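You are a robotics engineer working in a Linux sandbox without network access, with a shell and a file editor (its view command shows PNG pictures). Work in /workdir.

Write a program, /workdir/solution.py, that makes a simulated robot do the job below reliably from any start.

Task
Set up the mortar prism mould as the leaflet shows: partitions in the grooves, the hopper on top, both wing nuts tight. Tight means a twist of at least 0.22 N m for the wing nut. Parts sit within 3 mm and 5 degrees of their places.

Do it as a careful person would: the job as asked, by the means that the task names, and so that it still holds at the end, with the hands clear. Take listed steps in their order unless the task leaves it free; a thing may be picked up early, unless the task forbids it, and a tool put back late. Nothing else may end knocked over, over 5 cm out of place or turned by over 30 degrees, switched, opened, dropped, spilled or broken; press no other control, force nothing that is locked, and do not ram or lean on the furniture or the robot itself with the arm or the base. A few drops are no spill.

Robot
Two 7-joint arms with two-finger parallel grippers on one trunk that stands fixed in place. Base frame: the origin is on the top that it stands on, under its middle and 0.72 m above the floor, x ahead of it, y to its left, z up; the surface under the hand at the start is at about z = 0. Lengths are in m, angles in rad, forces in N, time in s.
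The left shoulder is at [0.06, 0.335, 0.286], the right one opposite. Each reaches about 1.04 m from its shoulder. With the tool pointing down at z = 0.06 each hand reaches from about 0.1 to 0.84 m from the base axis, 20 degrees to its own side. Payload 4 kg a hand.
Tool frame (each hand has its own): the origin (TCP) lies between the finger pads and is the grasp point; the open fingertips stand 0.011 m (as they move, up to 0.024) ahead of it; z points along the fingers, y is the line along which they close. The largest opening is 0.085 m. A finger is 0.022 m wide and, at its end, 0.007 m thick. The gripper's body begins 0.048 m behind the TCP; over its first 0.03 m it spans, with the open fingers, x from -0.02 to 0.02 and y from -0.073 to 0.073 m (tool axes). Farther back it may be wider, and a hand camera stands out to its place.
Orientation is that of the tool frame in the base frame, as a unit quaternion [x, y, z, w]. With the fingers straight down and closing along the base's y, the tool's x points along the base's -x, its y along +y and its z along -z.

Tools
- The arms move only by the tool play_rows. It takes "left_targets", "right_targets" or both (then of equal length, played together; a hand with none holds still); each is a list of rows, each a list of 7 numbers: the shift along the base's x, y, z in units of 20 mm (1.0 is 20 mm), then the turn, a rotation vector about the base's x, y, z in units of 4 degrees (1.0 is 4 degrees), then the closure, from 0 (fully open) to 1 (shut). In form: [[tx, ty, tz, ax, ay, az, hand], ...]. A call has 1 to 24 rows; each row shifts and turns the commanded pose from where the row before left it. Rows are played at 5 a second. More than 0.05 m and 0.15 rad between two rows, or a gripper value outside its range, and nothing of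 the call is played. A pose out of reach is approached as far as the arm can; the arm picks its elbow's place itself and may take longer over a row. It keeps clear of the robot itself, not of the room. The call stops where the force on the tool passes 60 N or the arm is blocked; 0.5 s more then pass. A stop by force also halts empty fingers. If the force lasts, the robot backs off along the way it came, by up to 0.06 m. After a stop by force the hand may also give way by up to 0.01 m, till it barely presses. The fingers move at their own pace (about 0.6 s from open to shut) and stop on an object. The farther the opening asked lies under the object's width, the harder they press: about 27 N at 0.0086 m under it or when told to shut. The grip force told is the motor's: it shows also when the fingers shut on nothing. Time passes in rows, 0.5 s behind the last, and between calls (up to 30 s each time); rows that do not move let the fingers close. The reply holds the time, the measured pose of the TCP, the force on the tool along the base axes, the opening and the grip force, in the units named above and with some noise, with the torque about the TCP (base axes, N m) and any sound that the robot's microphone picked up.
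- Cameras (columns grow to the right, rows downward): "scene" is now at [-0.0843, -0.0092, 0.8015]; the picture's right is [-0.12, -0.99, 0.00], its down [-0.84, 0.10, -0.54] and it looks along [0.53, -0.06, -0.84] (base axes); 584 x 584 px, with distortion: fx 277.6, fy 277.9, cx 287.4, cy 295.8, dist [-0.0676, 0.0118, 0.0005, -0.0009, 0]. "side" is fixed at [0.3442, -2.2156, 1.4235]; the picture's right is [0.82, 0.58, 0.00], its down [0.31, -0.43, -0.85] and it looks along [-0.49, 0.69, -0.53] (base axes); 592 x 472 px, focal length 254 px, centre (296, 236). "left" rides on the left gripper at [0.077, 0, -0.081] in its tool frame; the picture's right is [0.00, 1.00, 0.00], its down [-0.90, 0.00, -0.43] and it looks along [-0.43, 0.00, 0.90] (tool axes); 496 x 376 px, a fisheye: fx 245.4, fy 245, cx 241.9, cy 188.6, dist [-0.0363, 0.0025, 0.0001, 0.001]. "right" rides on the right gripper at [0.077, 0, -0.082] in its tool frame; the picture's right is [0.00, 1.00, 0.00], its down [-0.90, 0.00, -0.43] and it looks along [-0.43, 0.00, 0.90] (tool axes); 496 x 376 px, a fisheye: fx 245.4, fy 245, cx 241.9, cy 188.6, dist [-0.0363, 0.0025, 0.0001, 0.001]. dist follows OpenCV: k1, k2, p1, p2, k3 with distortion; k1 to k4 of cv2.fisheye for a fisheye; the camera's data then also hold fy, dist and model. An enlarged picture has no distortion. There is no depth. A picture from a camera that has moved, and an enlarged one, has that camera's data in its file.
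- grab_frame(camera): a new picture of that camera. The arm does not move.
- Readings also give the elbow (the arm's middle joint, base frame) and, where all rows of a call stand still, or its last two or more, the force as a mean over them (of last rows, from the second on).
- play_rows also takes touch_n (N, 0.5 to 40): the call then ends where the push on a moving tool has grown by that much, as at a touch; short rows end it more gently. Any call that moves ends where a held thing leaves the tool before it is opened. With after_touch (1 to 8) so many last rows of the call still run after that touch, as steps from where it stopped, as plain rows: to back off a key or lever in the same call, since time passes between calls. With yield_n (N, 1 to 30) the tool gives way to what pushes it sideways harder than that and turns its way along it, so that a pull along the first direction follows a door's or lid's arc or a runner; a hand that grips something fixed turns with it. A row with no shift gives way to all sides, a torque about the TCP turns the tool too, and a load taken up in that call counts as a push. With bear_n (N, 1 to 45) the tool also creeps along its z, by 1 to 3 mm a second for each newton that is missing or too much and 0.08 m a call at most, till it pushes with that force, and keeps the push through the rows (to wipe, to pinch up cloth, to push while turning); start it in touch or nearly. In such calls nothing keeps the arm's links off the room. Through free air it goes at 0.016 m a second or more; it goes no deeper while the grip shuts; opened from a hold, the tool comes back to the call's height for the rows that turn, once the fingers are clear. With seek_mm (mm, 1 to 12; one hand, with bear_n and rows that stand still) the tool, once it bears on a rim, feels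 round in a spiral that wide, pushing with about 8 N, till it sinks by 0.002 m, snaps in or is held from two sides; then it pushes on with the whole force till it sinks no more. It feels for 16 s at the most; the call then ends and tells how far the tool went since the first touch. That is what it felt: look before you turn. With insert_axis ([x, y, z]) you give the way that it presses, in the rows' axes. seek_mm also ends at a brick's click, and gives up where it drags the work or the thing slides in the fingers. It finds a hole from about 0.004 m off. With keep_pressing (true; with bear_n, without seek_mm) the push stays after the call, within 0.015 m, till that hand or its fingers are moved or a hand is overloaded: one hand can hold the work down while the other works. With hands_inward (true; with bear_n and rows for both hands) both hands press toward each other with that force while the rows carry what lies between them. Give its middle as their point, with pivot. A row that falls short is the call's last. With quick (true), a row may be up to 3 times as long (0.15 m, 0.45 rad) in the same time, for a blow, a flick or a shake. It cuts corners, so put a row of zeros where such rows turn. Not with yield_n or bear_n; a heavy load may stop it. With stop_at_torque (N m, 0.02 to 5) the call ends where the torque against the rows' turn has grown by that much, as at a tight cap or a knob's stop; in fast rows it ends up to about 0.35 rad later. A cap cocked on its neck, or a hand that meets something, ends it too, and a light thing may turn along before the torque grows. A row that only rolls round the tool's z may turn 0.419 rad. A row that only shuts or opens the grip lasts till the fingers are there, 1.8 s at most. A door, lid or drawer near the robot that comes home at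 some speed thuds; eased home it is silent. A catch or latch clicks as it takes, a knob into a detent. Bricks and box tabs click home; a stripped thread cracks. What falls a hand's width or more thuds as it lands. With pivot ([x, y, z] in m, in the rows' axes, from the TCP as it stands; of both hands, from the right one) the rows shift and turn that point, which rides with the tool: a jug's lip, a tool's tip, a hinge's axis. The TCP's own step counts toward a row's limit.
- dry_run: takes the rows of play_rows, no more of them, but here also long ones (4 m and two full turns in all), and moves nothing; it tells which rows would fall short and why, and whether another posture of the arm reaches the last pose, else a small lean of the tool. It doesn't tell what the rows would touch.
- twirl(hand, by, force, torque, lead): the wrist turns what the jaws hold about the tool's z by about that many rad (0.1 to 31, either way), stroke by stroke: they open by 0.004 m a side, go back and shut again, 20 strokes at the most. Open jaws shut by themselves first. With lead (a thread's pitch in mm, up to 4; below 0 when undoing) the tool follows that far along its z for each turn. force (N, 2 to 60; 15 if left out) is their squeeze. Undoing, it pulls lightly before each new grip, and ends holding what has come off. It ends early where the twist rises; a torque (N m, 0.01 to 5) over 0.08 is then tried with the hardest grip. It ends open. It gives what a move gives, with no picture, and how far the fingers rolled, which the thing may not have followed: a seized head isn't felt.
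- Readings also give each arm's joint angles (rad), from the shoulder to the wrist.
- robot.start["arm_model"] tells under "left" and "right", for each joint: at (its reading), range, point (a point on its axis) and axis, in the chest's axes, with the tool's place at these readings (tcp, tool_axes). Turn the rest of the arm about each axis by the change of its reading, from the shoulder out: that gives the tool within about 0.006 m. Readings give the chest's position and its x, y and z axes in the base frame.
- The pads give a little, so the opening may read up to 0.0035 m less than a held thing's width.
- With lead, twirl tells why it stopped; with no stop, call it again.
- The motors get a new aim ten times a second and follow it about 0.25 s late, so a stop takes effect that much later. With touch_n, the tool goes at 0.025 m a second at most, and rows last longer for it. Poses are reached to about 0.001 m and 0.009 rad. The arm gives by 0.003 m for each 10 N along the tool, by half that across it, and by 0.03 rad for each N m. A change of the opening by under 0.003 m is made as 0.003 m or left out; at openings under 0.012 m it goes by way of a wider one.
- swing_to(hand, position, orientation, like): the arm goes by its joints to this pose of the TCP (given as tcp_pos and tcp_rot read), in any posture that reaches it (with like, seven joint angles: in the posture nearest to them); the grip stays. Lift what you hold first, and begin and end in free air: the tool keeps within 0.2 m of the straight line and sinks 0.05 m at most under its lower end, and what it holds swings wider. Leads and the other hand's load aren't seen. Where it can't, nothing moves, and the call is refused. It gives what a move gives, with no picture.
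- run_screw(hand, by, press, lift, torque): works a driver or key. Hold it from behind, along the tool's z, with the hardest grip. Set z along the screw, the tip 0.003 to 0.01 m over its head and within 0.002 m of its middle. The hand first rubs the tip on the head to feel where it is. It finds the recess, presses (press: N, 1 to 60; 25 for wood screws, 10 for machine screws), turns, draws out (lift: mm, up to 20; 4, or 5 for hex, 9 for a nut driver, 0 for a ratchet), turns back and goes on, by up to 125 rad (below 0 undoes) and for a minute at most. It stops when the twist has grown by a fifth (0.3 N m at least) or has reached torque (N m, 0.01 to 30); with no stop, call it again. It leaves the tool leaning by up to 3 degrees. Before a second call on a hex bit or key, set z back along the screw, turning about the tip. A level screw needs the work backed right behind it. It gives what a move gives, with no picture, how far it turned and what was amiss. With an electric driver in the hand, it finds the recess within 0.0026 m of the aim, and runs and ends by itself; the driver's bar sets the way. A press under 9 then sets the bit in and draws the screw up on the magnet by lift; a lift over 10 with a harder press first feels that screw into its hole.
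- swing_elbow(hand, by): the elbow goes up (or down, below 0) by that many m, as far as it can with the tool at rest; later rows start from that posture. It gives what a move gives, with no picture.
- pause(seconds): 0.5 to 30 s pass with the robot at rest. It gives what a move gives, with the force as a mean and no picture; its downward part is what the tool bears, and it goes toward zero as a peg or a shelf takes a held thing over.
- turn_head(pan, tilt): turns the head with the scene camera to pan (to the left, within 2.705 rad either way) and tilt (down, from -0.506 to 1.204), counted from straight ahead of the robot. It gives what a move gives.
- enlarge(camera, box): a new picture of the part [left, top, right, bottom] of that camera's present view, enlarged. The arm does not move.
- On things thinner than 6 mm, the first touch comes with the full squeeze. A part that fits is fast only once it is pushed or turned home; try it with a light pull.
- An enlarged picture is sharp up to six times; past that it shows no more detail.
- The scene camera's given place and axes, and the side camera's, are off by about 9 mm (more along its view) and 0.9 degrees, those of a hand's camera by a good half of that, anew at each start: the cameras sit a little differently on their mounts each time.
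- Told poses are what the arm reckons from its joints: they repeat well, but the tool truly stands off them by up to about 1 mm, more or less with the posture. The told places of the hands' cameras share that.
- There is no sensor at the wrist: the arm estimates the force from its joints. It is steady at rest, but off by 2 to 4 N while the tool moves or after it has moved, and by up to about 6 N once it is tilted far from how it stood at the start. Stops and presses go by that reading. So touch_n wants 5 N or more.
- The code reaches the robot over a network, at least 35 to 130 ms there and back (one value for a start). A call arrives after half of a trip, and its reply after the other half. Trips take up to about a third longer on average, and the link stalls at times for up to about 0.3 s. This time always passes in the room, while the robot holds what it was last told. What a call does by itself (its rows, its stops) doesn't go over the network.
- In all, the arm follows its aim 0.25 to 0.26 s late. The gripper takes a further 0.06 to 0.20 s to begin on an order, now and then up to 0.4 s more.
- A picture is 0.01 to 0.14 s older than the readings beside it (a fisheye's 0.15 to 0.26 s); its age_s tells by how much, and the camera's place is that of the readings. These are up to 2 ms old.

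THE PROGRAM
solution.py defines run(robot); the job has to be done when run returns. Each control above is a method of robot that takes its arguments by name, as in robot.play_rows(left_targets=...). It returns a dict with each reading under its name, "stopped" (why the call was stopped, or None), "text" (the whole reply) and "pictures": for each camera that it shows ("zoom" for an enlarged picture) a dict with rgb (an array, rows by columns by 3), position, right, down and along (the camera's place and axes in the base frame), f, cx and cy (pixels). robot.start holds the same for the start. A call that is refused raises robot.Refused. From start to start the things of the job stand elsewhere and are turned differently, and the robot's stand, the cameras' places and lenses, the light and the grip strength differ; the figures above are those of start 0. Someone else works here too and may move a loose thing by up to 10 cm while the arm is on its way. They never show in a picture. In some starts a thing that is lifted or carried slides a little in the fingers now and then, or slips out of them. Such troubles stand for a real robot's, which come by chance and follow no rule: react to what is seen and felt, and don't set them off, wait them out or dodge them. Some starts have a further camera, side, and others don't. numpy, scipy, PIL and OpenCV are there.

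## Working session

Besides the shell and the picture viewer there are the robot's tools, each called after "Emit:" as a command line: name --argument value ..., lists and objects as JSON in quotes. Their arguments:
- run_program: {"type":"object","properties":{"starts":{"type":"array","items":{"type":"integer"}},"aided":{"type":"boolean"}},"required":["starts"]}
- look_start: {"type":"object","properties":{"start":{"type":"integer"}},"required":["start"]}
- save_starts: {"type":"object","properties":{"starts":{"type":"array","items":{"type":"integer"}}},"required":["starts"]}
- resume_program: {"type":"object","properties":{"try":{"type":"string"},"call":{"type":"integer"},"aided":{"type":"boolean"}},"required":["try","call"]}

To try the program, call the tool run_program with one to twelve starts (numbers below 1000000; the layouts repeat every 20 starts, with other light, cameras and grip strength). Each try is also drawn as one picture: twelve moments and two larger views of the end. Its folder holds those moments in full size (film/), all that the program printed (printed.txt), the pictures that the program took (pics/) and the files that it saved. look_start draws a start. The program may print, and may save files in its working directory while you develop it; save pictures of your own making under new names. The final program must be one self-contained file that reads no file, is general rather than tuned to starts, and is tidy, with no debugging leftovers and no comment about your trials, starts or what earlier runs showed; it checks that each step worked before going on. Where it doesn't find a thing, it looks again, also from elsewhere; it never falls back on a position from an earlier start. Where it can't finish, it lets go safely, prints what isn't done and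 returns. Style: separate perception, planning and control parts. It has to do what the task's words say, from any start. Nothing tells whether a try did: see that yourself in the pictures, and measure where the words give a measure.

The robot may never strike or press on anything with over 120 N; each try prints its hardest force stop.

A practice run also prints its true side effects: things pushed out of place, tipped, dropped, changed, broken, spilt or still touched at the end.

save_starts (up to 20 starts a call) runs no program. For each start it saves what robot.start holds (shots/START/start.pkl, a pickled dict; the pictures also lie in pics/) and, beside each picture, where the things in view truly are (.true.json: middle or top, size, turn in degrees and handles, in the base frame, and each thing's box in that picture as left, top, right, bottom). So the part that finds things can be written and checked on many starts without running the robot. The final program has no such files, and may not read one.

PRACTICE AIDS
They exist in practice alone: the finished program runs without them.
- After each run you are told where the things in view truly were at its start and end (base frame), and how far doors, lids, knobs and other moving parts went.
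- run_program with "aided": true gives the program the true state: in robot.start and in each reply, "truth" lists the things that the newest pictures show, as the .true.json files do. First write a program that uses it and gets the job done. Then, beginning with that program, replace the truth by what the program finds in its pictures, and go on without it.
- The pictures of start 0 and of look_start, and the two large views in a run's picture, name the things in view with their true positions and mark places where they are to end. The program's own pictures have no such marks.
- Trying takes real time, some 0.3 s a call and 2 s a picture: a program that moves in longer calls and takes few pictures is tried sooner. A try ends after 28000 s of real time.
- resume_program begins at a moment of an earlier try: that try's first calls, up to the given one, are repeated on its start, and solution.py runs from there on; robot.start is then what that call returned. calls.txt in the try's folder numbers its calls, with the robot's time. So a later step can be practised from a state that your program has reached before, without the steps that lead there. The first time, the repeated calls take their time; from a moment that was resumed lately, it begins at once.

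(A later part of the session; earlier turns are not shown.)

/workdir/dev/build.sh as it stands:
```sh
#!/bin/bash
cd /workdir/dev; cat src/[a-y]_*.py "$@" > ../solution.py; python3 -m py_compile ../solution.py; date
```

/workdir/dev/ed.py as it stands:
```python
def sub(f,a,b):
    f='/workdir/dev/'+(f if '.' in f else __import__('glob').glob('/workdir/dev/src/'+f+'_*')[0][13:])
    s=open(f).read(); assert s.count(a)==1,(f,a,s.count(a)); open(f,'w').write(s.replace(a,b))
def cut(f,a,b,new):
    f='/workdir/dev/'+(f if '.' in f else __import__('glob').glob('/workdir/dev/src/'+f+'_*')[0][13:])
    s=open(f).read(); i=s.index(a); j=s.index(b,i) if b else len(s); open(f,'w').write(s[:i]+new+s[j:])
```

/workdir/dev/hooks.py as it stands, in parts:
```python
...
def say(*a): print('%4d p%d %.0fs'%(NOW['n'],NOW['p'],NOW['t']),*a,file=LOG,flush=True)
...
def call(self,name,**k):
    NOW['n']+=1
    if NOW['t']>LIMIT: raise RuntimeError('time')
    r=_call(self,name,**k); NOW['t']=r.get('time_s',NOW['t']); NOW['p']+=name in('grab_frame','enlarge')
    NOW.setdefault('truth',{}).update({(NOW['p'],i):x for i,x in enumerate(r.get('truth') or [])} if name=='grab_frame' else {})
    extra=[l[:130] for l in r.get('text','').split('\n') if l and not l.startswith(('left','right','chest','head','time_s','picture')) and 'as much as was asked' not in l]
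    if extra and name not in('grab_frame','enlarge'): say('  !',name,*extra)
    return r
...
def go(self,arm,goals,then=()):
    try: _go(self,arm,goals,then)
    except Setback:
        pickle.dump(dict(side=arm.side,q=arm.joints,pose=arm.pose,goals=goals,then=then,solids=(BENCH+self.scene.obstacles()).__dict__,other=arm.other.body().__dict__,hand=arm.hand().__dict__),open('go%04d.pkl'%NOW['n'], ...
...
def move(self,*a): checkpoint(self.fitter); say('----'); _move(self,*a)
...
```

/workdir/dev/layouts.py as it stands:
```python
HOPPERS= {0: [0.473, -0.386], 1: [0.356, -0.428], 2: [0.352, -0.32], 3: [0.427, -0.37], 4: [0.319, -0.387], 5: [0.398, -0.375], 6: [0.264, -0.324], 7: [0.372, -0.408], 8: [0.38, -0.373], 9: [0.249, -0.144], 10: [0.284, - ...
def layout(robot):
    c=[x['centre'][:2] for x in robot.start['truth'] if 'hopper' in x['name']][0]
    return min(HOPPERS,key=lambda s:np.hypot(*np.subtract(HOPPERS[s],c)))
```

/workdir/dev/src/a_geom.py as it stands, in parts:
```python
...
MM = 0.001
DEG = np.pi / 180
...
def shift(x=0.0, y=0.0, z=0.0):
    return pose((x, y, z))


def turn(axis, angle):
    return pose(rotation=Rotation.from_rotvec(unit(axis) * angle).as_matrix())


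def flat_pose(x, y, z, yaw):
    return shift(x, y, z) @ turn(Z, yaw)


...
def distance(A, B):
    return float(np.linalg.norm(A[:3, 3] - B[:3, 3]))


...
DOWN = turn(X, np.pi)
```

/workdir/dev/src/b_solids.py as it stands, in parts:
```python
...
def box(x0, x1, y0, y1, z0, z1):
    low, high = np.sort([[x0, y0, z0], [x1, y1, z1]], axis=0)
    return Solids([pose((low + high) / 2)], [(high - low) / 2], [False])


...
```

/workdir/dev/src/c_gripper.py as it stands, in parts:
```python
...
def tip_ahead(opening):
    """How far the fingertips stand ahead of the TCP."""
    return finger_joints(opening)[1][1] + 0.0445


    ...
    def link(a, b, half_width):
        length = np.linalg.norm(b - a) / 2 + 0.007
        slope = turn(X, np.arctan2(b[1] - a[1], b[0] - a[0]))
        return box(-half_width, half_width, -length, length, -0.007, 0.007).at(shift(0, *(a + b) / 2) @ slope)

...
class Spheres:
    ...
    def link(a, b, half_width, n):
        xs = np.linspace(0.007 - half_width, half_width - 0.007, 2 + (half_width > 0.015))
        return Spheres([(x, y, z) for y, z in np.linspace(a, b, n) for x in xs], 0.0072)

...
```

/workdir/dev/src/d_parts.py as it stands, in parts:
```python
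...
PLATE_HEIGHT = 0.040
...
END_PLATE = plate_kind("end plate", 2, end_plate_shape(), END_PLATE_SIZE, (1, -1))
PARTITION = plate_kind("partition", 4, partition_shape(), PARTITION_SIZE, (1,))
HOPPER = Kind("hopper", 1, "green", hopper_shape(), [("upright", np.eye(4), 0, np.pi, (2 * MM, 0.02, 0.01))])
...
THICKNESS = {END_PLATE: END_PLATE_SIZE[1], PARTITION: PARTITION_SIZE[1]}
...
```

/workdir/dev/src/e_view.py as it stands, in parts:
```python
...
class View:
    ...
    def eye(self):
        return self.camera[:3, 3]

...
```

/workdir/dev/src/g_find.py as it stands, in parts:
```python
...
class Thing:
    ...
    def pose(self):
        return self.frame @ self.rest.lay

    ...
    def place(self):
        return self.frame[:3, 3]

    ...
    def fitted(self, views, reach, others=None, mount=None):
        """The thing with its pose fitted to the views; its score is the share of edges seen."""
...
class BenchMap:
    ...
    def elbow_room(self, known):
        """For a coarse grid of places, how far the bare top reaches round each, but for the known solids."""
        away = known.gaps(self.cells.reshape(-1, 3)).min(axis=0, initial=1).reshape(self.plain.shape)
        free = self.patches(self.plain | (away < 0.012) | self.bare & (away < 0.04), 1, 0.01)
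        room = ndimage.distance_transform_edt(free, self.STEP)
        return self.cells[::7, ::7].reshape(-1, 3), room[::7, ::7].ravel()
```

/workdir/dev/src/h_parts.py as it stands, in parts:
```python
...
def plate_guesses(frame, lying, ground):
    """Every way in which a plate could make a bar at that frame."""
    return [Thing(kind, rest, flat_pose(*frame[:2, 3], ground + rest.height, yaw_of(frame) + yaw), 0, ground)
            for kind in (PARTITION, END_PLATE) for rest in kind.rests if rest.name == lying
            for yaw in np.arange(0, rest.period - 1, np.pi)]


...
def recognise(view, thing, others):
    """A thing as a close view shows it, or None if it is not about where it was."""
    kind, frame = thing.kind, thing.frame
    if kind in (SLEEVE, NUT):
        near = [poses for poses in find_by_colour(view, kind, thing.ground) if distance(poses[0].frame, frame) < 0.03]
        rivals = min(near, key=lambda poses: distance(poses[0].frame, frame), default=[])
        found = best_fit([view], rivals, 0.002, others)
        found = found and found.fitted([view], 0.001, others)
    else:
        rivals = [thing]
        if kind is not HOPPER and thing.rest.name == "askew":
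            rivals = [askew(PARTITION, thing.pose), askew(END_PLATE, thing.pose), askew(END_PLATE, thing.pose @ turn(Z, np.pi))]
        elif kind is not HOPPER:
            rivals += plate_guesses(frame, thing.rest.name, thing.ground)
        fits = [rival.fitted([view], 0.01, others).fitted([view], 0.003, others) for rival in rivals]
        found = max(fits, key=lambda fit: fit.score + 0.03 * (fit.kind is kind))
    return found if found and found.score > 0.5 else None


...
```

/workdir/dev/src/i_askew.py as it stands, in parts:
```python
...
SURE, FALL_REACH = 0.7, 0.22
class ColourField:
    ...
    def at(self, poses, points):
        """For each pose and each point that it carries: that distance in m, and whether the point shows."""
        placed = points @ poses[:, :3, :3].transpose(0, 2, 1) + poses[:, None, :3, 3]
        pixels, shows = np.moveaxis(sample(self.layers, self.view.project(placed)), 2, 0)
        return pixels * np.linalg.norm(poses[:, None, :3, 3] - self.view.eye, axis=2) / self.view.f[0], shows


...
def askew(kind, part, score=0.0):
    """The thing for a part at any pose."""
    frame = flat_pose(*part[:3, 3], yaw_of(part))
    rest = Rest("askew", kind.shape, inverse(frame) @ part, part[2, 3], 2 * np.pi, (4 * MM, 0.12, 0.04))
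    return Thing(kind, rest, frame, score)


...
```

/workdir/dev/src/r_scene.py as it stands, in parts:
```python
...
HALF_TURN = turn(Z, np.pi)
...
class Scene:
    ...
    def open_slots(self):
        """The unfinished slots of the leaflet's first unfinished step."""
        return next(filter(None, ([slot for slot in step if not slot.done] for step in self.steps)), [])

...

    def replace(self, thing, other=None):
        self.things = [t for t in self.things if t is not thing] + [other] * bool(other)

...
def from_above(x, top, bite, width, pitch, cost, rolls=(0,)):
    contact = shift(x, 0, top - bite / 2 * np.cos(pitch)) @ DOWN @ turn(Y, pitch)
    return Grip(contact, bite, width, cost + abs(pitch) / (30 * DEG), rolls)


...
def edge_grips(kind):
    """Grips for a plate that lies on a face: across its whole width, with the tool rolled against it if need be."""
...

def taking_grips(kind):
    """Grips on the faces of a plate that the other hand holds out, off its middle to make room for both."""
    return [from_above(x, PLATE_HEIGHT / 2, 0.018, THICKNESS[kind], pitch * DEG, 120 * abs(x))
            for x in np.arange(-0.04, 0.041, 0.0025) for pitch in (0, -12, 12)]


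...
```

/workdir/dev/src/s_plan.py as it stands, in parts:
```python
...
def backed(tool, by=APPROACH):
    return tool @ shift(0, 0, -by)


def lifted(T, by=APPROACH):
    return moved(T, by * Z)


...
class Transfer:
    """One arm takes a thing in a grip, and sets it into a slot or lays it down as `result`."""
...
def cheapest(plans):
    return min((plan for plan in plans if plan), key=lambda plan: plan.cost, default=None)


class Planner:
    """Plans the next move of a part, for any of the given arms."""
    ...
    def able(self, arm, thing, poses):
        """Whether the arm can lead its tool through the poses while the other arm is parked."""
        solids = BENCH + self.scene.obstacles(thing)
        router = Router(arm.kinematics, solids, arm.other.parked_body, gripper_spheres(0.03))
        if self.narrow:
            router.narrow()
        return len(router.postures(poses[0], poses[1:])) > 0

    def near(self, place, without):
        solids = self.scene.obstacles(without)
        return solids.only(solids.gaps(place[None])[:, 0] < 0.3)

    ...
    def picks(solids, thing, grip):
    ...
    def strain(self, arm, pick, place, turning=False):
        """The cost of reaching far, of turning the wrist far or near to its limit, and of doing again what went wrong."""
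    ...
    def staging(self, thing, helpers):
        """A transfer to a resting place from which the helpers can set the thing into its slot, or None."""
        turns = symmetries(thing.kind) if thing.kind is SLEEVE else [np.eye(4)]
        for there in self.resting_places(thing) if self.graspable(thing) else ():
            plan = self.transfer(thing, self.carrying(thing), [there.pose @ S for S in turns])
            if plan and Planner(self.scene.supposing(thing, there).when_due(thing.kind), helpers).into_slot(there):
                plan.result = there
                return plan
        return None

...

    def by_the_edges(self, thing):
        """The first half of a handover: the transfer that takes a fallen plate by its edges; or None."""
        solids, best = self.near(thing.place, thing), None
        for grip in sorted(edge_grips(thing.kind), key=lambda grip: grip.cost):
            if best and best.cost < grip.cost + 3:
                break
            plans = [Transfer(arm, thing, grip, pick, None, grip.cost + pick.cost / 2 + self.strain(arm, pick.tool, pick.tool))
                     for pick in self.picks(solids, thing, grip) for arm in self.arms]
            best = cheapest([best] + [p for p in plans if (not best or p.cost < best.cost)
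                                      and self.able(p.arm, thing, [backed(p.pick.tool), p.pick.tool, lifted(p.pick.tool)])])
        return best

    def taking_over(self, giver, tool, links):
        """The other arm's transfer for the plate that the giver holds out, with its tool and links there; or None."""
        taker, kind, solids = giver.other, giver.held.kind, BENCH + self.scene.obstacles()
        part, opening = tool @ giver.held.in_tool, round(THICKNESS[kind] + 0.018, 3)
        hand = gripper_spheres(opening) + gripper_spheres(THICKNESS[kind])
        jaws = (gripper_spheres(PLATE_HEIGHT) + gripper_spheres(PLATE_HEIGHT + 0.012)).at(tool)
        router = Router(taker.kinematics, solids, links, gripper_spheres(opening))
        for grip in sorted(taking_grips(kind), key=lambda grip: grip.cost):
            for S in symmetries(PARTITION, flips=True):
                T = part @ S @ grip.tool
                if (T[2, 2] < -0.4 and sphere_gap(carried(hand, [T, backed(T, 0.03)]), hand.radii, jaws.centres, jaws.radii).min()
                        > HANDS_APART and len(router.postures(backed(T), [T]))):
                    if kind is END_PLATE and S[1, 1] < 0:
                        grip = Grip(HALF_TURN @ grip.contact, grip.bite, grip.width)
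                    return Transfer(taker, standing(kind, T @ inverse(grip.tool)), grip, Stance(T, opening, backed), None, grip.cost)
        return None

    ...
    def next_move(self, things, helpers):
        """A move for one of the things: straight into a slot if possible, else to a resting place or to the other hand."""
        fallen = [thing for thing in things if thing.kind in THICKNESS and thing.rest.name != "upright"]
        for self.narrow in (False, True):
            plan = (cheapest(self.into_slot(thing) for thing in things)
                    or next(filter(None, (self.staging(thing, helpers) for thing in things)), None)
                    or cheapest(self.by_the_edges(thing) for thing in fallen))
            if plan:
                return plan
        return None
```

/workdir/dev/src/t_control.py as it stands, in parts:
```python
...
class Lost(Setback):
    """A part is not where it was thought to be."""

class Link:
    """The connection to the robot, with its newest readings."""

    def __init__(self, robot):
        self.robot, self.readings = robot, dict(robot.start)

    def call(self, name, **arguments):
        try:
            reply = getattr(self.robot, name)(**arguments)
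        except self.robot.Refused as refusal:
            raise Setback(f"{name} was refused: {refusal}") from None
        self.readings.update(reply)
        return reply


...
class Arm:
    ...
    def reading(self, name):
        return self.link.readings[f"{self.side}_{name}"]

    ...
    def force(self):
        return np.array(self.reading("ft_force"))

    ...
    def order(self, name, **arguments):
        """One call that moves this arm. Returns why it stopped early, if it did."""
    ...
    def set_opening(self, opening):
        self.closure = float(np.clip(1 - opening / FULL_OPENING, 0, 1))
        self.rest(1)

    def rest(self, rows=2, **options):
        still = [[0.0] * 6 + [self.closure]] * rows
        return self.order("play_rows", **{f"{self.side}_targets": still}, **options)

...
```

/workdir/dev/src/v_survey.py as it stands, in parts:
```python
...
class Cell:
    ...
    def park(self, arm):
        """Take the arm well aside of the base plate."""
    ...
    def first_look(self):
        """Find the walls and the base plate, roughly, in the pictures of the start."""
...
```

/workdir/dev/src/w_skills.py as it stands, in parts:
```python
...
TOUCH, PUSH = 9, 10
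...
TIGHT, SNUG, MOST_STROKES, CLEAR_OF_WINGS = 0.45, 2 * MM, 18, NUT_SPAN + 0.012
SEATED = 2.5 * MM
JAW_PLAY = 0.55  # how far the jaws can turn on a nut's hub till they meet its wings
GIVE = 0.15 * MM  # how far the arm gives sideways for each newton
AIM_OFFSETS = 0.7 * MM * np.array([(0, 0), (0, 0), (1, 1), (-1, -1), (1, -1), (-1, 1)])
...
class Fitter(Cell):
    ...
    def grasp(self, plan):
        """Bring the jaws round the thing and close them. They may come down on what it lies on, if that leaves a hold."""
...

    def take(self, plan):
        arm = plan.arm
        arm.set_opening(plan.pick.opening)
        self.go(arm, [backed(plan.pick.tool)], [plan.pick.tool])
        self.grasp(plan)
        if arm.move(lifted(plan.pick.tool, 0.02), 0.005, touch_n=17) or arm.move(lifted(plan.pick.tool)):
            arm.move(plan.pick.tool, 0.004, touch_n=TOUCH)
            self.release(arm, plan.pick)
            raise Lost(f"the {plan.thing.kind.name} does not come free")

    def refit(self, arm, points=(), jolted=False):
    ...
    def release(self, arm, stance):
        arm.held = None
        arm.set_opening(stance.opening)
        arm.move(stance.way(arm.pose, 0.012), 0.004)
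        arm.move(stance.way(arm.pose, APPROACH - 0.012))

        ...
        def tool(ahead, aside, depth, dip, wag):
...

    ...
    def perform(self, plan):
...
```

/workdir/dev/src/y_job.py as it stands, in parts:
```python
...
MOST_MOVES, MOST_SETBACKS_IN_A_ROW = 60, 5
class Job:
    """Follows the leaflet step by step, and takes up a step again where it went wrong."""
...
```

```bash
cd /workdir/runs; for r in 007 008 009 010 011 012; do d=${r}_start0; echo "== $d $(wc -l < $d/log.txt)"; tail -12 $d/log.txt | cut -c1-170; done | head -70
```

```text
== 007_start0 18
11 still [ 0.3328 -0.0924  0.1993] err [0.  0.1 0.1] [0. 0. 0.] F [1.8 0.6 2.5] [-0.07, 0.1, 0.03] w 0.0852 0.2 t 25.1
cal [-1.05  1.46  0.   -0.   -0.   -0.44] 0.9387224253660403 [-4.08  3.37  5.86 -0.22  0.44  0.05] [[0.9999702770581974, -0.0008718661220518612, 0.007660603737109272, -0.
13 jaw [ 0.3328 -0.0924  0.1993] err [0. 0. 0.] [0. 0. 0.] F [1.8 0.6 2.5] [-0.07, 0.09, 0.02] w 0.0356 0.1 t 26.6
15 go n=33 sw=False cpu=0.06 dq=0.00 [0.338  0.1282 0.1201] err [0.  0.2 0.1] [-0.    0.11  0.11] F [1.9 0.1 2.3] [-0.02, 0.1, 0.13] w 0.0356 0.0 t 34.5
16 still [0.338  0.1283 0.1201] err [0.  0.1 0. ] [0.11 0.   0.11] F [ 1.8 -0.1  2.1] [-0.01, 0.1, 0.12] w 0.0356 0.0 t 35.3
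 locate [-0.84  0.19 -0.42 -0.11  0.04 -0.52] 0.88 [0.0891 0.0719 0.3601 3.1539 3.7905 1.1949]
 locate [ 0.71 -0.14 -1.05  0.16  0.15 -0.55] 0.79 [0.1447 0.0904 0.4881 3.2896 6.1767 1.4493]
18 go n=2 sw=False cpu=0.01 dq=0.00 [0.3617 0.0982 0.0909] err [ 0.5  0.2 -0.7] [ 0.22  0.19 -0.06] F [ 0.3 -0.4  0.4] [0.0, 0.07, 0.04] w 0.0356 0.1 t 36.5
19 move [0.3607 0.0978 0.0518] err [-0.5 -0.2  0.2] [ 0.11  0.07 -0.17] F [ 2.1 -0.1 -0.1] [0.03, 0.23, 0.13] w 0.0356 0.1 t 38.7
20 jaw [0.3603 0.0979 0.0515] err [0. 0. 0.] [0. 0. 0.] F [ 1.8 -0.5 -0.3] [0.07, 0.23, 0.14] w 0.014 27.3 t 39.9
21 move [0.3621 0.098  0.1521] err [ 0.9 -0.   0.5] [-0.24 -0.04 -0.06] F [ 2.6  0.7 -6.2] [-0.1, 0.13, 0.09] w 0.014 27.1 t 41.3
22 still [0.3622 0.0978 0.1516] err [ 0.1 -0.2 -0.5] [ 0.    0.34 -0.  ] F [ 2.1  0.2 -5.7] [-0.05, 0.08, 0.12] w 0.014 26.8 t 42.5
== 008_start0 11
 inhand [ 2.21  0.65 -1.01 -0.55 -3.02 -1.03] 0.97 [0.0907 0.1584 0.1649 7.2948 3.2908 1.4778]
2 still [0.362  0.0977 0.1518] err [ 0.1 -0.2 -0.4] [ 0.    0.23 -0.  ] F [ 2.2  0.2 -5.7] [-0.04, 0.08, 0.11] w 0.014 27.1 t 43.3
 inhand [ 0.31  0.34 -0.53 -0.33 -1.58 -0.01] 0.94 [0.0986 0.1585 0.1639 7.3869 3.5052 1.424 ]
4 still [0.362  0.0977 0.1518] err [0. 0. 0.] [0. 0. 0.] F [ 2.1  0.2 -5.7] [-0.04, 0.06, 0.12] w 0.014 27.1 t 45.1
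 inhand [ 0.07 -0.05 -0.9  -0.19 -1.45 -0.01] 0.94 [0.1033 0.1619 0.1705 7.5596 3.6362 1.4275]
6 still [0.362  0.0977 0.1518] err [0. 0. 0.] [0. 0. 0.] F [ 2.2  0.1 -5.7] [-0.03, 0.09, 0.12] w 0.014 26.7 t 46.9
 inhand [ 0.17 -0.04 -0.66 -0.12 -1.19  0.02] 0.97 [0.105  0.16   0.168  7.4911 3.5639 1.391 ]
8 move [0.3621 0.0983 0.202 ] err [0.1 0.6 0.2] [0. 0. 0.] F [ 1.  -0.1 -5. ] [0.11, -0.07, -0.04] w 0.014 27.1 t 48.0
 inhand [-0.08 -0.79 -0.46 -0.05 -1.03 -0.01] 0.99 [0.1037 0.1569 0.1598 7.5042 3.3122 1.2527]
10 move [ 0.3618 -0.0025  0.2015] err [-0.3 -0.8 -0.5] [0. 0. 0.] F [ 2.6  0.  -4.7] [-0.05, 0.15, 0.08] w 0.014 27.3 t 49.7
 inhand [ 0.03  0.38 -0.13 -0.31 -1.09 -0.  ] 0.99 [0.1002 0.0767 0.1592 3.2973 3.3066 1.1986]
== 009_start0 13
2 go n=7 sw=False cpu=0.01 dq=0.01 [0.3328 0.0076 0.1803] err [-0.5  0.2  0.3] [-0.  0.  0.] F [1.6 0.4 1.6] [-0.05, 0.08, 0.07] w 0.0852 0.2 t 8.2
3 still [0.3328 0.0077 0.1804] err [0.  0.1 0.1] [0. 0. 0.] F [1.6 0.4 1.6] [-0.04, 0.09, 0.08] w 0.0852 0.0 t 9.8
5 go n=5 sw=False cpu=0.01 dq=0.01 [ 0.3332 -0.1534  0.1799] err [-0.1 -0.8 -0.1] [ 0.11 -0.    0.  ] F [0.1 1.  0.9] [-0.12, -0.07, -0.01] w 0.0852 0.1 t 11.7
6 still [ 0.3334 -0.1529  0.1801] err [0.2 0.5 0.2] [-0.11  0.    0.  ] F [0.2 1.1 0.8] [-0.11, -0.06, -0.02] w 0.0852 0.1 t 12.6
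9 go n=36 sw=False cpu=0.37 dq=1.18 [ 0.3333 -0.093   0.1799] err [-0.  -0.4 -0.1] [ 0.07  0.09 -0.62] F [ 0.9 -1.6  1.2] [0.21, 0.06, 0.1] w 0.0852 0.0 t 22.4
10 still [ 0.3336 -0.0928  0.1802] err [0.3 0.2 0.3] [-0.16 -0.03 -0.09] F [ 0.9 -1.7  1.3] [0.24, 0.04, 0.11] w 0.0852 0.0 t 23.2
cal [-1.75  1.88  0.   -0.    0.   -0.03] 0.9231022906390393 [-3.94  2.92  5.41 -0.23  0.61 -0.32] [[0.9999287033890416, 0.0055535472014356935, 0.010571009989197565, -0.0
12 jaw [ 0.3336 -0.0928  0.1801] err [0. 0. 0.] [0. 0. 0.] F [ 0.9 -1.7  1.2] [0.24, 0.04, 0.11] w 0.0356 0.2 t 24.6
13 go n=14 sw=False cpu=0.14 dq=0.01 [0.3372 0.1289 0.1198] err [-0.8  0.9 -0.2] [-0.11 -0.11  0.  ] F [-0.2  0.5  2.1] [0.02, -0.18, 0.05] w 0.0356 0.0 t 28.4
14 still [0.3371 0.1287 0.1201] err [-0.1 -0.2  0.3] [-0.11  0.   -0.  ] F [-0.2  0.5  2. ] [0.03, -0.17, 0.05] w 0.0356 0.1 t 29.2
 locate [-1.89 -0.01 -0.36 -0.27  0.05 -0.13] 0.9 [0.0866 0.0712 0.3215 3.0783 3.4565 1.1869]
 locate [ 1.75  0.01 -0.84  0.31  0.14 -0.1 ] 0.81 [0.1338 0.089  0.437  3.1934 5.2795 1.4038]
== 010_start0 43
 locate [ 0.98 -0.65 -2.12 -0.33  0.02 -0.12] 0.98 [0.1079 0.1146 0.2081 5.9555 2.3813 0.9432]
33 jaw [ 0.3357 -0.1787  0.1316] err [0. 0. 0.] [0. 0. 0.] F [ 0.8 -1.4  1.3] [0.1, 0.09, -0.08] w 0.0356 0.0 t 54.1
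35 go n=25 sw=False cpu=0.03 dq=0.00 [0.4047 0.3033 0.1203] err [ 0.7 -0.7  0.3] [ 0.11 -0.23  0.  ] F [ 1.1 -0.7  2.8] [0.13, 0.02, 0.08] w 0.0356 0.1 t 60.4
36 still [0.4042 0.3031 0.1202] err [-0.5 -0.2 -0.1] [ 0.11  0.   -0.11] F [ 1.  -0.9  2.9] [0.15, 0.03, 0.09] w 0.0356 0.1 t 61.2
 locate [-1.4  -0.09 -0.66 -0.02  0.   -0.24] 0.74 [0.0927 0.0726 0.3322 3.1588 3.6812 1.1982]
 locate [ 1.02  0.12 -1.07  0.09  0.27 -0.22] 0.96 [0.127  0.0763 0.4038 2.822  4.8245 1.1817]
grasp 0 30
38 go n=5 sw=False cpu=0.01 dq=0.05 [0.4088 0.2742 0.0849] err [-1.1  0.2 -0.2] [0.24 0.54 0.25] F [ 0.4 -0.5  1.8] [-0.02, 0.02, 0.05] w 0.0356 0.0 t 63.1
39 move [0.4105 0.2743 0.0454] err [0.6 0.3 0.3] [ 0.02 -0.19 -0.16] F [ 1.4 -0.7  1.1] [-0.07, 0.25, 0.01] w 0.0356 0.0 t 65.3
40 jaw [0.4107 0.2732 0.0459] err [0. 0. 0.] [0. 0. 0.] F [ 1.5 -2.6  1.1] [-0.11, 0.24, 0.06] w 0.014 26.4 t 66.5
41 move [0.4076 0.2755 0.0733] err [ -2.3   1.5 -71.8] [-1.48 -1.25  1.3 ] F [1.  1.5 4.4] [-0.03, 0.23, -0.08] w 0.0 22.1 t 67.7 stopped in row 3 (left hand): the held t
42 still [0.4077 0.2756 0.0732] err [ 0.1  0.1 -0.1] [-0.11 -0.    0.03] F [1.  1.7 4. ] [-0.02, 0.23, -0.07] w 0.0 21.9 t 69.0
== 011_start0 11
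1 move [0.4106 0.273  0.0459] err [ 0.  0. -2.] [0. 0. 0.] F [ 2.3 -3.1 -3.6] [-0.13, 0.25, 0.09] w 0.014 27.1 t 67.6
2 move [0.4106 0.273  0.0459] err [ 0.  0. -2.] [0. 0. 0.] F [ 3.2 -3.2 -8.5] [-0.13, 0.2, 0.1] w 0.014 26.9 t 68.4
3 move [0.4105 0.273  0.0459] err [-0.1  0.  -2. ] [ 0.   -0.11  0.  ] F [  3.6  -3.1 -11. ] [-0.13, 0.17, 0.12] w 0.014 26.4 t 69.2
4 move [0.4104 0.273  0.046 ] err [-0.1  0.  -1.9] [ 0.   -0.11  0.  ] F [  4.5  -3.  -15.9] [-0.12, 0.07, 0.14] w 0.014 26.8 t 70.0
5 move [0.4103 0.273  0.0463] err [-0.1  0.  -1.7] [ 0.   -0.25 -0.  ] F [  5.1  -2.7 -20.2] [-0.15, -0.08, 0.15] w 0.014 27.3 t 70.9
6 move [0.4098 0.2731 0.0487] err [-0.5  0.1  0.4] [0. 0. 0.] F [  3.6  -1.1 -20.3] [-0.3, -0.08, 0.11] w 0.014 26.2 t 71.7
7 move [0.4095 0.2731 0.0505] err [-0.3  0.  -0.2] [0.03 0.11 0.11] F [  2.8  -1.7 -20.6] [-0.25, -0.08, 0.07] w 0.014 26.8 t 72.5
8 move [0.4093 0.2732 0.0544] err [-0.2  0.1  1.9] [-0.    0.14  0.  ] F [  1.5  -4.7 -20.8] [-0.22, -0.14, 0.09] w 0.014 26.8 t 73.3
9 move [0.4091 0.2732 0.0553] err [-0.2  0.  -1.1] [-0.11 -0.25  0.03] F [  2.9  -3.6 -21.2] [-0.11, -0.02, 0.01] w 0.014 26.5 t 74.2
10 move [0.409  0.2734 0.0583] err [-0.1  0.2  1. ] [-0.19 -0.    0.17] F [  0.3  -3.8 -19.6] [-0.08, 0.03, -0.05] w 0.014 27.0 t 75.1
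11 move [0.4109 0.274  0.0975] err [  1.9   0.6 -10.8] [-0.17 -0.   -0.19] F [ 1.4 -0.7  1.5] [-0.07, 0.16, -0.08] w 0.0 21.8 t 76.4 stopped in row 4 (left hand): the hel
== 012_start0 23
10 rows [0.4102 0.2732 0.0496] err [0. 0. 0.] [0. 0. 0.] F [-0.5 -2.7 -6.9] [0.04, -0.09, 0.11] w 0.014 26.6 t 76.0
   truth [([0.404, 0.274, 0.026], 91.0, 0)]
11 rows [0.4102 0.2732 0.0496] err [0. 0. 0.] [0. 0. 0.] F [  0.3  -3.5 -11.3] [0.02, -0.05, 0.14] w 0.014 26.5 t 76.9
12 rows [0.4102 0.2722 0.0498] err [0. 0. 0.] [0. 0. 0.] F [  0.7   2.2 -13.7] [-0.66, 0.06, -0.12] w 0.0148 26.6 t 77.7
13 rows [0.4103 0.2742 0.0505] err [0. 0. 0.] [0. 0. 0.] F [  1.8  -4.9 -10.6] [0.47, -0.02, -0.02] w 0.0148 26.5 t 78.7
14 rows [0.4103 0.2734 0.0509] err [0. 0. 0.] [0. 0. 0.] F [ 0.  -1.  -9.2] [-0.2, 0.01, 0.24] w 0.014 27.1 t 79.5
```

```bash
cd /workdir/dev; cat > p15.py <<'E'
LIMIT=1500
def jrun(self):
    f=self.fitter; L=layout(f.link.robot); f.first_look(); a=f.left
    name,c,yaw,end,w={0:('end plate',(.404,.274,.026),1,.078,.014),11:('end plate',(.242,.43,.026),0,-.078,.014),4:('partition',(.337,.308,.025),11,-.07,.01)}[L]
    P=flat_pose(*c,yaw*DEG)
    f.scene.room+=box(-.2,.2,-.2,.3,0,.046).at(pose((c[0],c[1],0)))
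    def tr():
        t=[x for x in f.link.call('grab_frame',camera='left')['truth'] if name in x['name']]
        t=min(t,key=lambda x:np.linalg.norm(x['centre']-P[:3,3])); say('   T',t['centre'],t['yaw'],t.get('tilt')); return t
    a.set_opening(w+.016)
    G=P@shift(end,0,0)@turn(Z,np.pi*(end>0))@DOWN@shift(0,0,-tip_ahead(w)+.004)
    f.go(a,[backed(G,.08)],[G]); a.rest(2); f0=a.force[2]; tr()
    rise=0
    for cyc in range(8):
        g=lifted(G,rise)
        a.move(backed(g,.02)); a.move(g,.005,touch_n=9); a.set_opening(0); say('grip',a.pose[:3,3],a.opening,a.reading('grasp_force'),a.force,f0)
        z0=a.pose[2,3]; free=False
        def up(mm):
            a.order('play_rows',left_targets=[[0,0,mm/20,0,0,0,1.0]])
        for k in range(10):
            up(2); say(' ramp',round((a.pose[2,3]-z0)*1e3,1),a.force)
            if a.force[2]-f0<-17 or a.pose[2,3]-z0>.005: break
        for k in range(5):
            a.link.call('pause',seconds=30); say('  wait',round((a.pose[2,3]-z0)*1e3,1),a.force,a.opening)
            if a.force[2]-f0>-8 and k: free=True; break
            up(1.5); say('  up  ',round((a.pose[2,3]-z0)*1e3,1),a.force)
        t=tr()
        if free: a.move(lifted(a.pose,.01),.002); say('free?',a.pose[:3,3],a.force); tr(); return
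        a.move(lifted(a.pose,-.001)); a.order('play_rows',left_targets=[[0,0,-6/20,0,0,0,1.0]]); a.set_opening(w+.016); a.move(lifted(a.pose,.04)); t=tr()
        rise=(t['centre'][2]-c[2])*1.8
Job.run=jrun
E
./build.sh hooks.py layouts.py p15.py
```

```text
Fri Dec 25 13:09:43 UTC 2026
```

Emit:
run_program --starts '[0,11,4]' --aided true

```text
start 0: the program ran to its end; ended at 648 s after 95 calls; force stops 0; side effects: pm end0 is still touched; picture: runs/052_start0/film.png
truly, at the start (base frame, m): partition plate middle [0.338, 0.318, 0.025], turned 0.0 degrees; partition plate middle [0.421, 0.373, 0.02], turned -10.0 degrees; partition plate middle [0.338, 0.23, 0.025], turned 0.0 degrees; partition plate middle [0.338, 0.186, 0.025], turned 0.0 degrees; grooved end plate middle [0.404, 0.274, 0.026], turned 91.0 degrees; grooved end plate middle [0.338, 0.098, 0.025], turned -90.0 degrees; filling hopper middle [0.473, -0.386, 0.014], turned -14.0 degrees; clamp sleeve middle [0.455, -0.232, 0.013], turned 68.0 degrees; clamp sleeve middle [0.456, -0.111, 0.013], turned 67.0 degrees; wing nut middle [0.477, -0.035, 0.009], turned 162.0 degrees; wing nut middle [0.502, -0.119, 0.009], turned 96.0 degrees; leaflet middle [0.64, -0.04, 0.133], turned -87.0 degrees
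truly, at the end (base frame, m): partition plate middle [0.338, 0.318, 0.025], turned 0.0 degrees; partition plate middle [0.421, 0.373, 0.02], turned -10.0 degrees; partition plate middle [0.338, 0.23, 0.025], turned 0.0 degrees; partition plate middle [0.338, 0.186, 0.025], turned 0.0 degrees; grooved end plate middle [0.403, 0.274, 0.044], turned 92.0 degrees; grooved end plate middle [0.338, 0.098, 0.025], turned -90.0 degrees; filling hopper middle [0.473, -0.386, 0.014], turned -14.0 degrees; clamp sleeve middle [0.455, -0.232, 0.013], turned 68.0 degrees; clamp sleeve middle [0.456, -0.111, 0.013], turned 67.0 degrees; wing nut middle [0.477, -0.035, 0.009], turned 162.0 degrees; wing nut middle [0.502, -0.119, 0.009], turned 96.0 degrees; leaflet middle [0.64, -0.04, 0.133], turned -87.0 degrees

start 11: the program ran to its end; ended at 2 s after 1 calls; force stops 0; side effects: none; picture: runs/052_start11/film.png
truly, at the start (base frame, m): partition plate middle [0.301, 0.565, 0.02], turned -180.0 degrees; partition plate middle [0.351, 0.623, 0.02], turned 12.0 degrees; partition plate middle [0.483, 0.447, 0.02], turned -120.0 degrees; partition plate middle [0.338, 0.386, 0.025], turned 0.0 degrees; grooved end plate middle [0.242, 0.43, 0.026], turned -90.0 degrees; grooved end plate middle [0.338, 0.298, 0.025], turned -90.0 degrees; filling hopper middle [0.258, -0.172, 0.014], turned -14.0 degrees; clamp sleeve middle [0.477, 0.19, 0.013], turned 85.0 degrees; clamp sleeve middle [0.188, 0.203, 0.013], turned 81.0 degrees; wing nut middle [0.473, 0.074, 0.009], turned -176.0 degrees; wing nut middle [0.462, 0.139, 0.009], turned -33.0 degrees; leaflet middle [0.643, 0.093, 0.133], turned -89.0 degrees
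truly, at the end (base frame, m): partition plate middle [0.301, 0.565, 0.02], turned -180.0 degrees; partition plate middle [0.351, 0.623, 0.02], turned 12.0 degrees; partition plate middle [0.483, 0.447, 0.02], turned -120.0 degrees; partition plate middle [0.338, 0.386, 0.025], turned 0.0 degrees; grooved end plate middle [0.242, 0.43, 0.026], turned -90.0 degrees; grooved end plate middle [0.338, 0.298, 0.025], turned -90.0 degrees; filling hopper middle [0.258, -0.172, 0.014], turned -14.0 degrees; clamp sleeve middle [0.477, 0.19, 0.013], turned 85.0 degrees; clamp sleeve middle [0.188, 0.203, 0.013], turned 81.0 degrees; wing nut middle [0.473, 0.074, 0.009], turned -176.0 degrees; wing nut middle [0.462, 0.139, 0.009], turned -33.0 degrees; leaflet middle [0.643, 0.093, 0.133], turned -89.0 degrees

start 4: the program ran to its end; ended at 2 s after 1 calls; force stops 0; side effects: none; picture: runs/052_start4/film.png
truly, at the start (base frame, m): partition plate middle [0.354, 0.401, 0.02], turned -30.0 degrees; partition plate middle [0.337, 0.308, 0.025], turned 11.0 degrees; partition plate middle [0.49, 0.143, 0.02], turned -68.0 degrees; partition plate middle [0.338, 0.186, 0.025], turned 0.0 degrees; grooved end plate middle [0.338, 0.142, 0.025], turned -90.0 degrees; grooved end plate middle [0.338, 0.098, 0.025], turned -90.0 degrees; filling hopper middle [0.319, -0.387, 0.014], turned 16.0 degrees; clamp sleeve middle [0.505, -0.231, 0.013], turned -78.0 degrees; clamp sleeve middle [0.452, -0.077, 0.013], turned 144.0 degrees; wing nut middle [0.459, 0.002, 0.009], turned -42.0 degrees; wing nut middle [0.447, -0.146, 0.009], turned 93.0 degrees; leaflet middle [0.647, -0.042, 0.133], turned -90.0 degrees
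truly, at the end (base frame, m): partition plate middle [0.354, 0.401, 0.02], turned -30.0 degrees; partition plate middle [0.337, 0.308, 0.025], turned 11.0 degrees; partition plate middle [0.49, 0.143, 0.02], turned -68.0 degrees; partition plate middle [0.338, 0.186, 0.025], turned 0.0 degrees; grooved end plate middle [0.338, 0.142, 0.025], turned -90.0 degrees; grooved end plate middle [0.338, 0.098, 0.025], turned -90.0 degrees; filling hopper middle [0.319, -0.387, 0.014], turned 16.0 degrees; clamp sleeve middle [0.505, -0.231, 0.013], turned -78.0 degrees; clamp sleeve middle [0.452, -0.077, 0.013], turned 144.0 degrees; wing nut middle [0.459, 0.002, 0.009], turned -42.0 degrees; wing nut middle [0.447, -0.146, 0.009], turned 93.0 degrees; leaflet middle [0.647, -0.042, 0.133], turned -90.0 degrees
```

```bash
cd /workdir/dev; tail -3 ../runs/052_start11/log.txt | cut -c1-150; grep -v ' up  ' ../runs/052_start0/log.txt | cut -c1-110 | tr -s ' ' | paste - - | cut -c1-170
```

```text
    raise Setback(f"the {arm.side} arm finds no clear way")
<run_path>.Setback: the left arm finds no clear way

 4 p1 5s T [0.404, 0.274, 0.026] 91.0 0	 7 p1 8s grip [0.4826 0.2752 0.0475] 0.014 26.9 [ 0.8 -0.9 0.9] 1.0
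 8 p1 9s ramp 0.0 [ 1.8 -1.3 -4.1]	 9 p1 10s ramp 0.3 [ 2. -1.5 -9.9]
 10 p1 11s ramp 0.9 [ 2. -1.5 -12.8]	 11 p1 12s ramp 1.3 [ 2.6 -1.6 -16.7]
 12 p1 42s wait 2.3 [ 1.4 -1.4 -14.9] 0.014	 14 p1 74s wait 3.5 [ -1.9 -0.9 -15. ] 0.014
 16 p1 105s wait 4.8 [ -1.9 -0.8 -15.1] 0.014	 18 p1 137s wait 6.0 [ -1.7 -0.8 -15.8] 0.014
 20 p1 168s wait 7.6 [ -1.6 -0.9 -16.1] 0.014	 22 p2 169s T [0.403, 0.274, 0.029] 91.0 2
 27 p3 173s T [0.403, 0.274, 0.029] 91.0 2	 30 p3 177s grip [0.4817 0.2752 0.0514] 0.014 26.8 [ 1.5 -1.4 1.9] 1.0
 31 p3 178s ramp 0.0 [ 2.3 -1.7 -1.7]	 32 p3 178s ramp 0.1 [ 3.5 -1.9 -6.2]
 33 p3 179s ramp 0.1 [ 4.7 -1.9 -10.5]	 34 p3 180s ramp 0.1 [ 6. -2. -14.9]
 35 p3 181s ramp 2.0 [ 5.5 -3.6 -10.7]	 36 p3 182s ramp 3.5 [ 6. -3.3 -18.3]
 37 p3 212s wait 4.9 [ 4.6 -3.3 -15.2] 0.014	 39 p3 244s wait 6.5 [ 4.6 -3.4 -15.1] 0.014
 41 p3 275s wait 7.9 [ 4.2 -3.4 -15.2] 0.014	 43 p3 307s wait 9.2 [ 3.1 -3.3 -15.6] 0.014
 45 p3 338s wait 10.4 [ 3.1 -3.5 -15.9] 0.014	 47 p4 339s T [0.402, 0.274, 0.031] 91.0 4
 52 p5 343s T [0.402, 0.274, 0.031] 91.0 4	 55 p5 347s grip [0.4832 0.2751 0.0553] 0.014 26.5 [ 0.2 -3. 2.1] 1.0
 56 p5 347s ramp 0.1 [ 1.4 -2.8 -2.7]	 57 p5 348s ramp 0.2 [ 2.5 -2.7 -8.9]
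 58 p5 349s ramp 0.4 [ 3.3 -2.5 -13.4]	 59 p5 350s ramp 2.5 [ 3.3 -2.8 -15.1]
 60 p5 351s ramp 4.3 [ 4.9 -2.1 -15.6]	 61 p5 352s ramp 5.9 [ 4.5 -1.4 -16.2]
 62 p5 382s wait 7.0 [ 1.2 0.1 -14.7] 0.014	 64 p5 414s wait 8.0 [ 1.5 0.3 -14.3] 0.014
 66 p5 445s wait 10.5 [ -1.1 1. -13. ] 0.014	 68 p5 476s wait 12.0 [ -1. 1.2 -12.7] 0.014
 70 p5 508s wait 13.4 [ -0.9 1.7 -12.9] 0.014	 72 p6 509s T [0.402, 0.274, 0.033] 91.0 5
 77 p7 513s T [0.402, 0.274, 0.033] 91.0 5	 80 p7 517s grip [0.4825 0.2752 0.0589] 0.014 26.6 [4.2 1.2 0.9] 1.0
 81 p7 518s ramp 0.2 [ 6.3 1.3 -2.8]	 82 p7 519s ramp 0.3 [ 6.1 1.1 -7.3]
 83 p7 519s ramp 0.3 [ 9.1 0.8 -12.3]	 84 p7 520s ramp 0.4 [ 8.9 0.7 -16. ]
 85 p7 521s ramp 1.3 [ 9.4 -0.9 -18.4]	 86 p7 552s wait 2.9 [ 7.9 -0.8 -15.3] 0.014
 88 p7 583s wait 4.6 [ 8. -0.8 -15.8] 0.014	 90 p7 615s wait 6.2 [ 7. -0.4 -13.5] 0.014
 92 p7 646s wait 13.4 [ 1.5 0.6 -1.8] 0.014	 93 p8 646s T [0.402, 0.273, 0.039] 91.0 9
 94 p8 648s free? [0.4814 0.2758 0.0828] [ 2.8 1. -3.8]	 95 p9 648s T [0.403, 0.274, 0.044] 92.0 12
 95 p9 648s END	
```

```bash
cd /workdir/dev; export OMP_NUM_THREADS=1; cat > /tmp/x.py <<'E'
from ed import *
sub('r','''def taking_grips(kind):''','''def end_grips(kind):
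    """Deep grips near the ends of a standing plate, where a pull has leverage."""
    return [from_above(x, PLATE_HEIGHT / 2, 0.024, THICKNESS[kind], pitch * DEG, 60 * (0.072 - abs(x)))
            for x in (0.072, -0.072, 0.055, -0.055, 0.04, -0.04) for pitch in (0, -12, 12, -25, 25, -35, 35)]


def taking_grips(kind):''')
sub('r','''    def replace(self, thing, other=None):''','''    def bareness(self, place):
        """How far the bare bench top reaches round the spots near a place, on average."""
        return self.elbow_room[np.linalg.norm(self.spots[:, :2] - place[:2], axis=1) < 0.06].mean()

    def replace(self, thing, other=None):''')
cut('s','    def by_the_edges(self, thing):','    def taking_over(','''    def taking(self, thing, grips):
        """The cheapest transfer that only takes a thing, or None."""
        solids, best = self.near(thing.place, thing), None
        for grip in sorted(grips, key=lambda grip: grip.cost):
            if best and best.cost < grip.cost + 3:
                break
            plans = [Transfer(arm, thing, grip, pick, None, grip.cost + pick.cost / 2 + self.strain(arm, pick.tool, pick.tool))
                     for pick in self.picks(solids, thing, grip) for arm in self.arms]
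            best = cheapest([best] + [p for p in plans if (not best or p.cost < best.cost)
                                      and self.able(p.arm, thing, [backed(p.pick.tool), p.pick.tool, lifted(p.pick.tool)])])
        return best

    def loosening(self, thing):
        """The transfer that takes a jammed plate by an end, best by the one that juts out of the rack; or None."""
        plans = [self.taking(thing, [grip for grip in end_grips(thing.kind) if grip.contact[0, 3] * side > 0]) for side in (-1, 1)]
        return min(filter(None, plans), key=lambda plan: plan.cost - 600 * self.scene.bareness(plan.pick.tool[:3, 3]), default=None)

''')
sub('s','cheapest(self.by_the_edges(thing) for thing in fallen)','cheapest(self.taking(thing, edge_grips(thing.kind)) for thing in fallen)')
sub('t','''class Link:''','''class Jammed(Lost):
    """A part does not come free when it is lifted."""


class Link:''')
sub('w','''    def take(self, plan):
        arm = plan.arm
        arm.set_opening(plan.pick.opening)
        self.go(arm, [backed(plan.pick.tool)], [plan.pick.tool])
        self.grasp(plan)
''','''    def take_hold(self, plan):
        plan.arm.set_opening(plan.pick.opening)
        self.go(plan.arm, [backed(plan.pick.tool)], [plan.pick.tool])
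        self.grasp(plan)

    def take(self, plan):
        arm = plan.arm
        self.take_hold(plan)
''')
sub('w','''            raise Lost(f"the {plan.thing.kind.name} does not come free")
''','''            self.scene.replace(None, plan.thing)
            raise Jammed(f"the {plan.thing.kind.name} does not come free")

    def work_loose(self, plan):
        """Ease a plate that is jammed in its rack upward, by a steady pull on its end that the pads can hold."""
        arm = plan.arm
        self.park(arm.other)
        self.take_hold(plan)
        start, idle, most = arm.pose, arm.force[2], PAD_FRICTION * arm.reading("grasp_force")
        for _ in range(50):
            if idle - arm.force[2] < most:
                arm.move(lifted(arm.pose, 1.5 * MM))
            if idle - arm.force[2] > 0.7 * most:
                arm.order("pause", seconds=25)
            say('   pull',round(distance(start,arm.pose)*1e3,1),arm.force,round(idle,1),round(most,1))
            if distance(start, arm.pose) > 0.02:
                break
        arm.move(lifted(start, -0.04), 0.004, touch_n=TOUCH)
        self.release(arm, plan.pick)
''')
sub('w','''SEATED = 2.5 * MM
''','''SEATED = 2.5 * MM
PAD_FRICTION = 0.58
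''')
sub('y','''            if plan:
                self.fitter.perform(plan)
''','''            try:
                return plan and self.fitter.perform(plan)
            except Jammed:
                plan = plan.thing.kind in THICKNESS and Planner(self.scene, self.arms).loosening(plan.thing)
                if not plan:
                    raise
            self.surveyed = False
            self.scene.mishaps.append(plan.thing.place)
            return self.fitter.work_loose(plan)
''')
sub('h','''        rivals = [thing]
        if kind is not HOPPER and thing.rest.name == "askew":
            rivals = [askew(PARTITION, thing.pose), askew(END_PLATE, thing.pose), askew(END_PLATE, thing.pose @ turn(Z, np.pi))]
        elif kind is not HOPPER:
            rivals += plate_guesses(frame, thing.rest.name, thing.ground)
        fits = [rival.fitted([view], 0.01, others).fitted([view], 0.003, others) for rival in rivals]
        found = max(fits, key=lambda fit: fit.score + 0.03 * (fit.kind is kind))
''','''        def refitted(rivals):
            return [rival.fitted([view], 0.01, others).fitted([view], 0.003, others) for rival in rivals]

        fits = refitted([thing] + plate_guesses(frame, thing.rest.name, thing.ground) * (kind is not HOPPER))
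        if kind is not HOPPER and (thing.rest.name == "askew" or max(fit.score for fit in fits) < SURE):
            fits += refitted(askew(other, thing.pose @ S) for other, S in ((PARTITION, LIKE), (END_PLATE, LIKE), (END_PLATE, HALF_TURN)))
        found = max(fits, key=lambda fit: fit.score + 0.03 * (fit.kind is kind) - 0.08 * (fit.rest.name == "askew"))
'''.replace('LIKE','np.eye(4)'))
E
python3 - < /tmp/x.py
cat > p16.py <<'E'
LIMIT=2000
_jrun=Job.run; _adv=Job.advance
def adv(self):
    global MOST_MOVES
    L=layout(self.fitter.link.robot); sc=self.scene
    if L==4 and self.surveyed and not sc.steps[1][0].thing:
        t=min([t for t in sc.things if t.kind is PARTITION],key=lambda t:np.linalg.norm(t.place[:2]-(.337,.308)))
        if np.linalg.norm(t.place[:2]-(.337,.308))>.03: raise RuntimeError('done')
        return self.move([t],self.aside)
    if sc.open_slots()[0].kind is PARTITION: raise RuntimeError('done')
    _adv(self)
Job.advance=adv
E
./build.sh hooks.py layouts.py inject.py p16.py
```

```text
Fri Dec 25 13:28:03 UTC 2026
```

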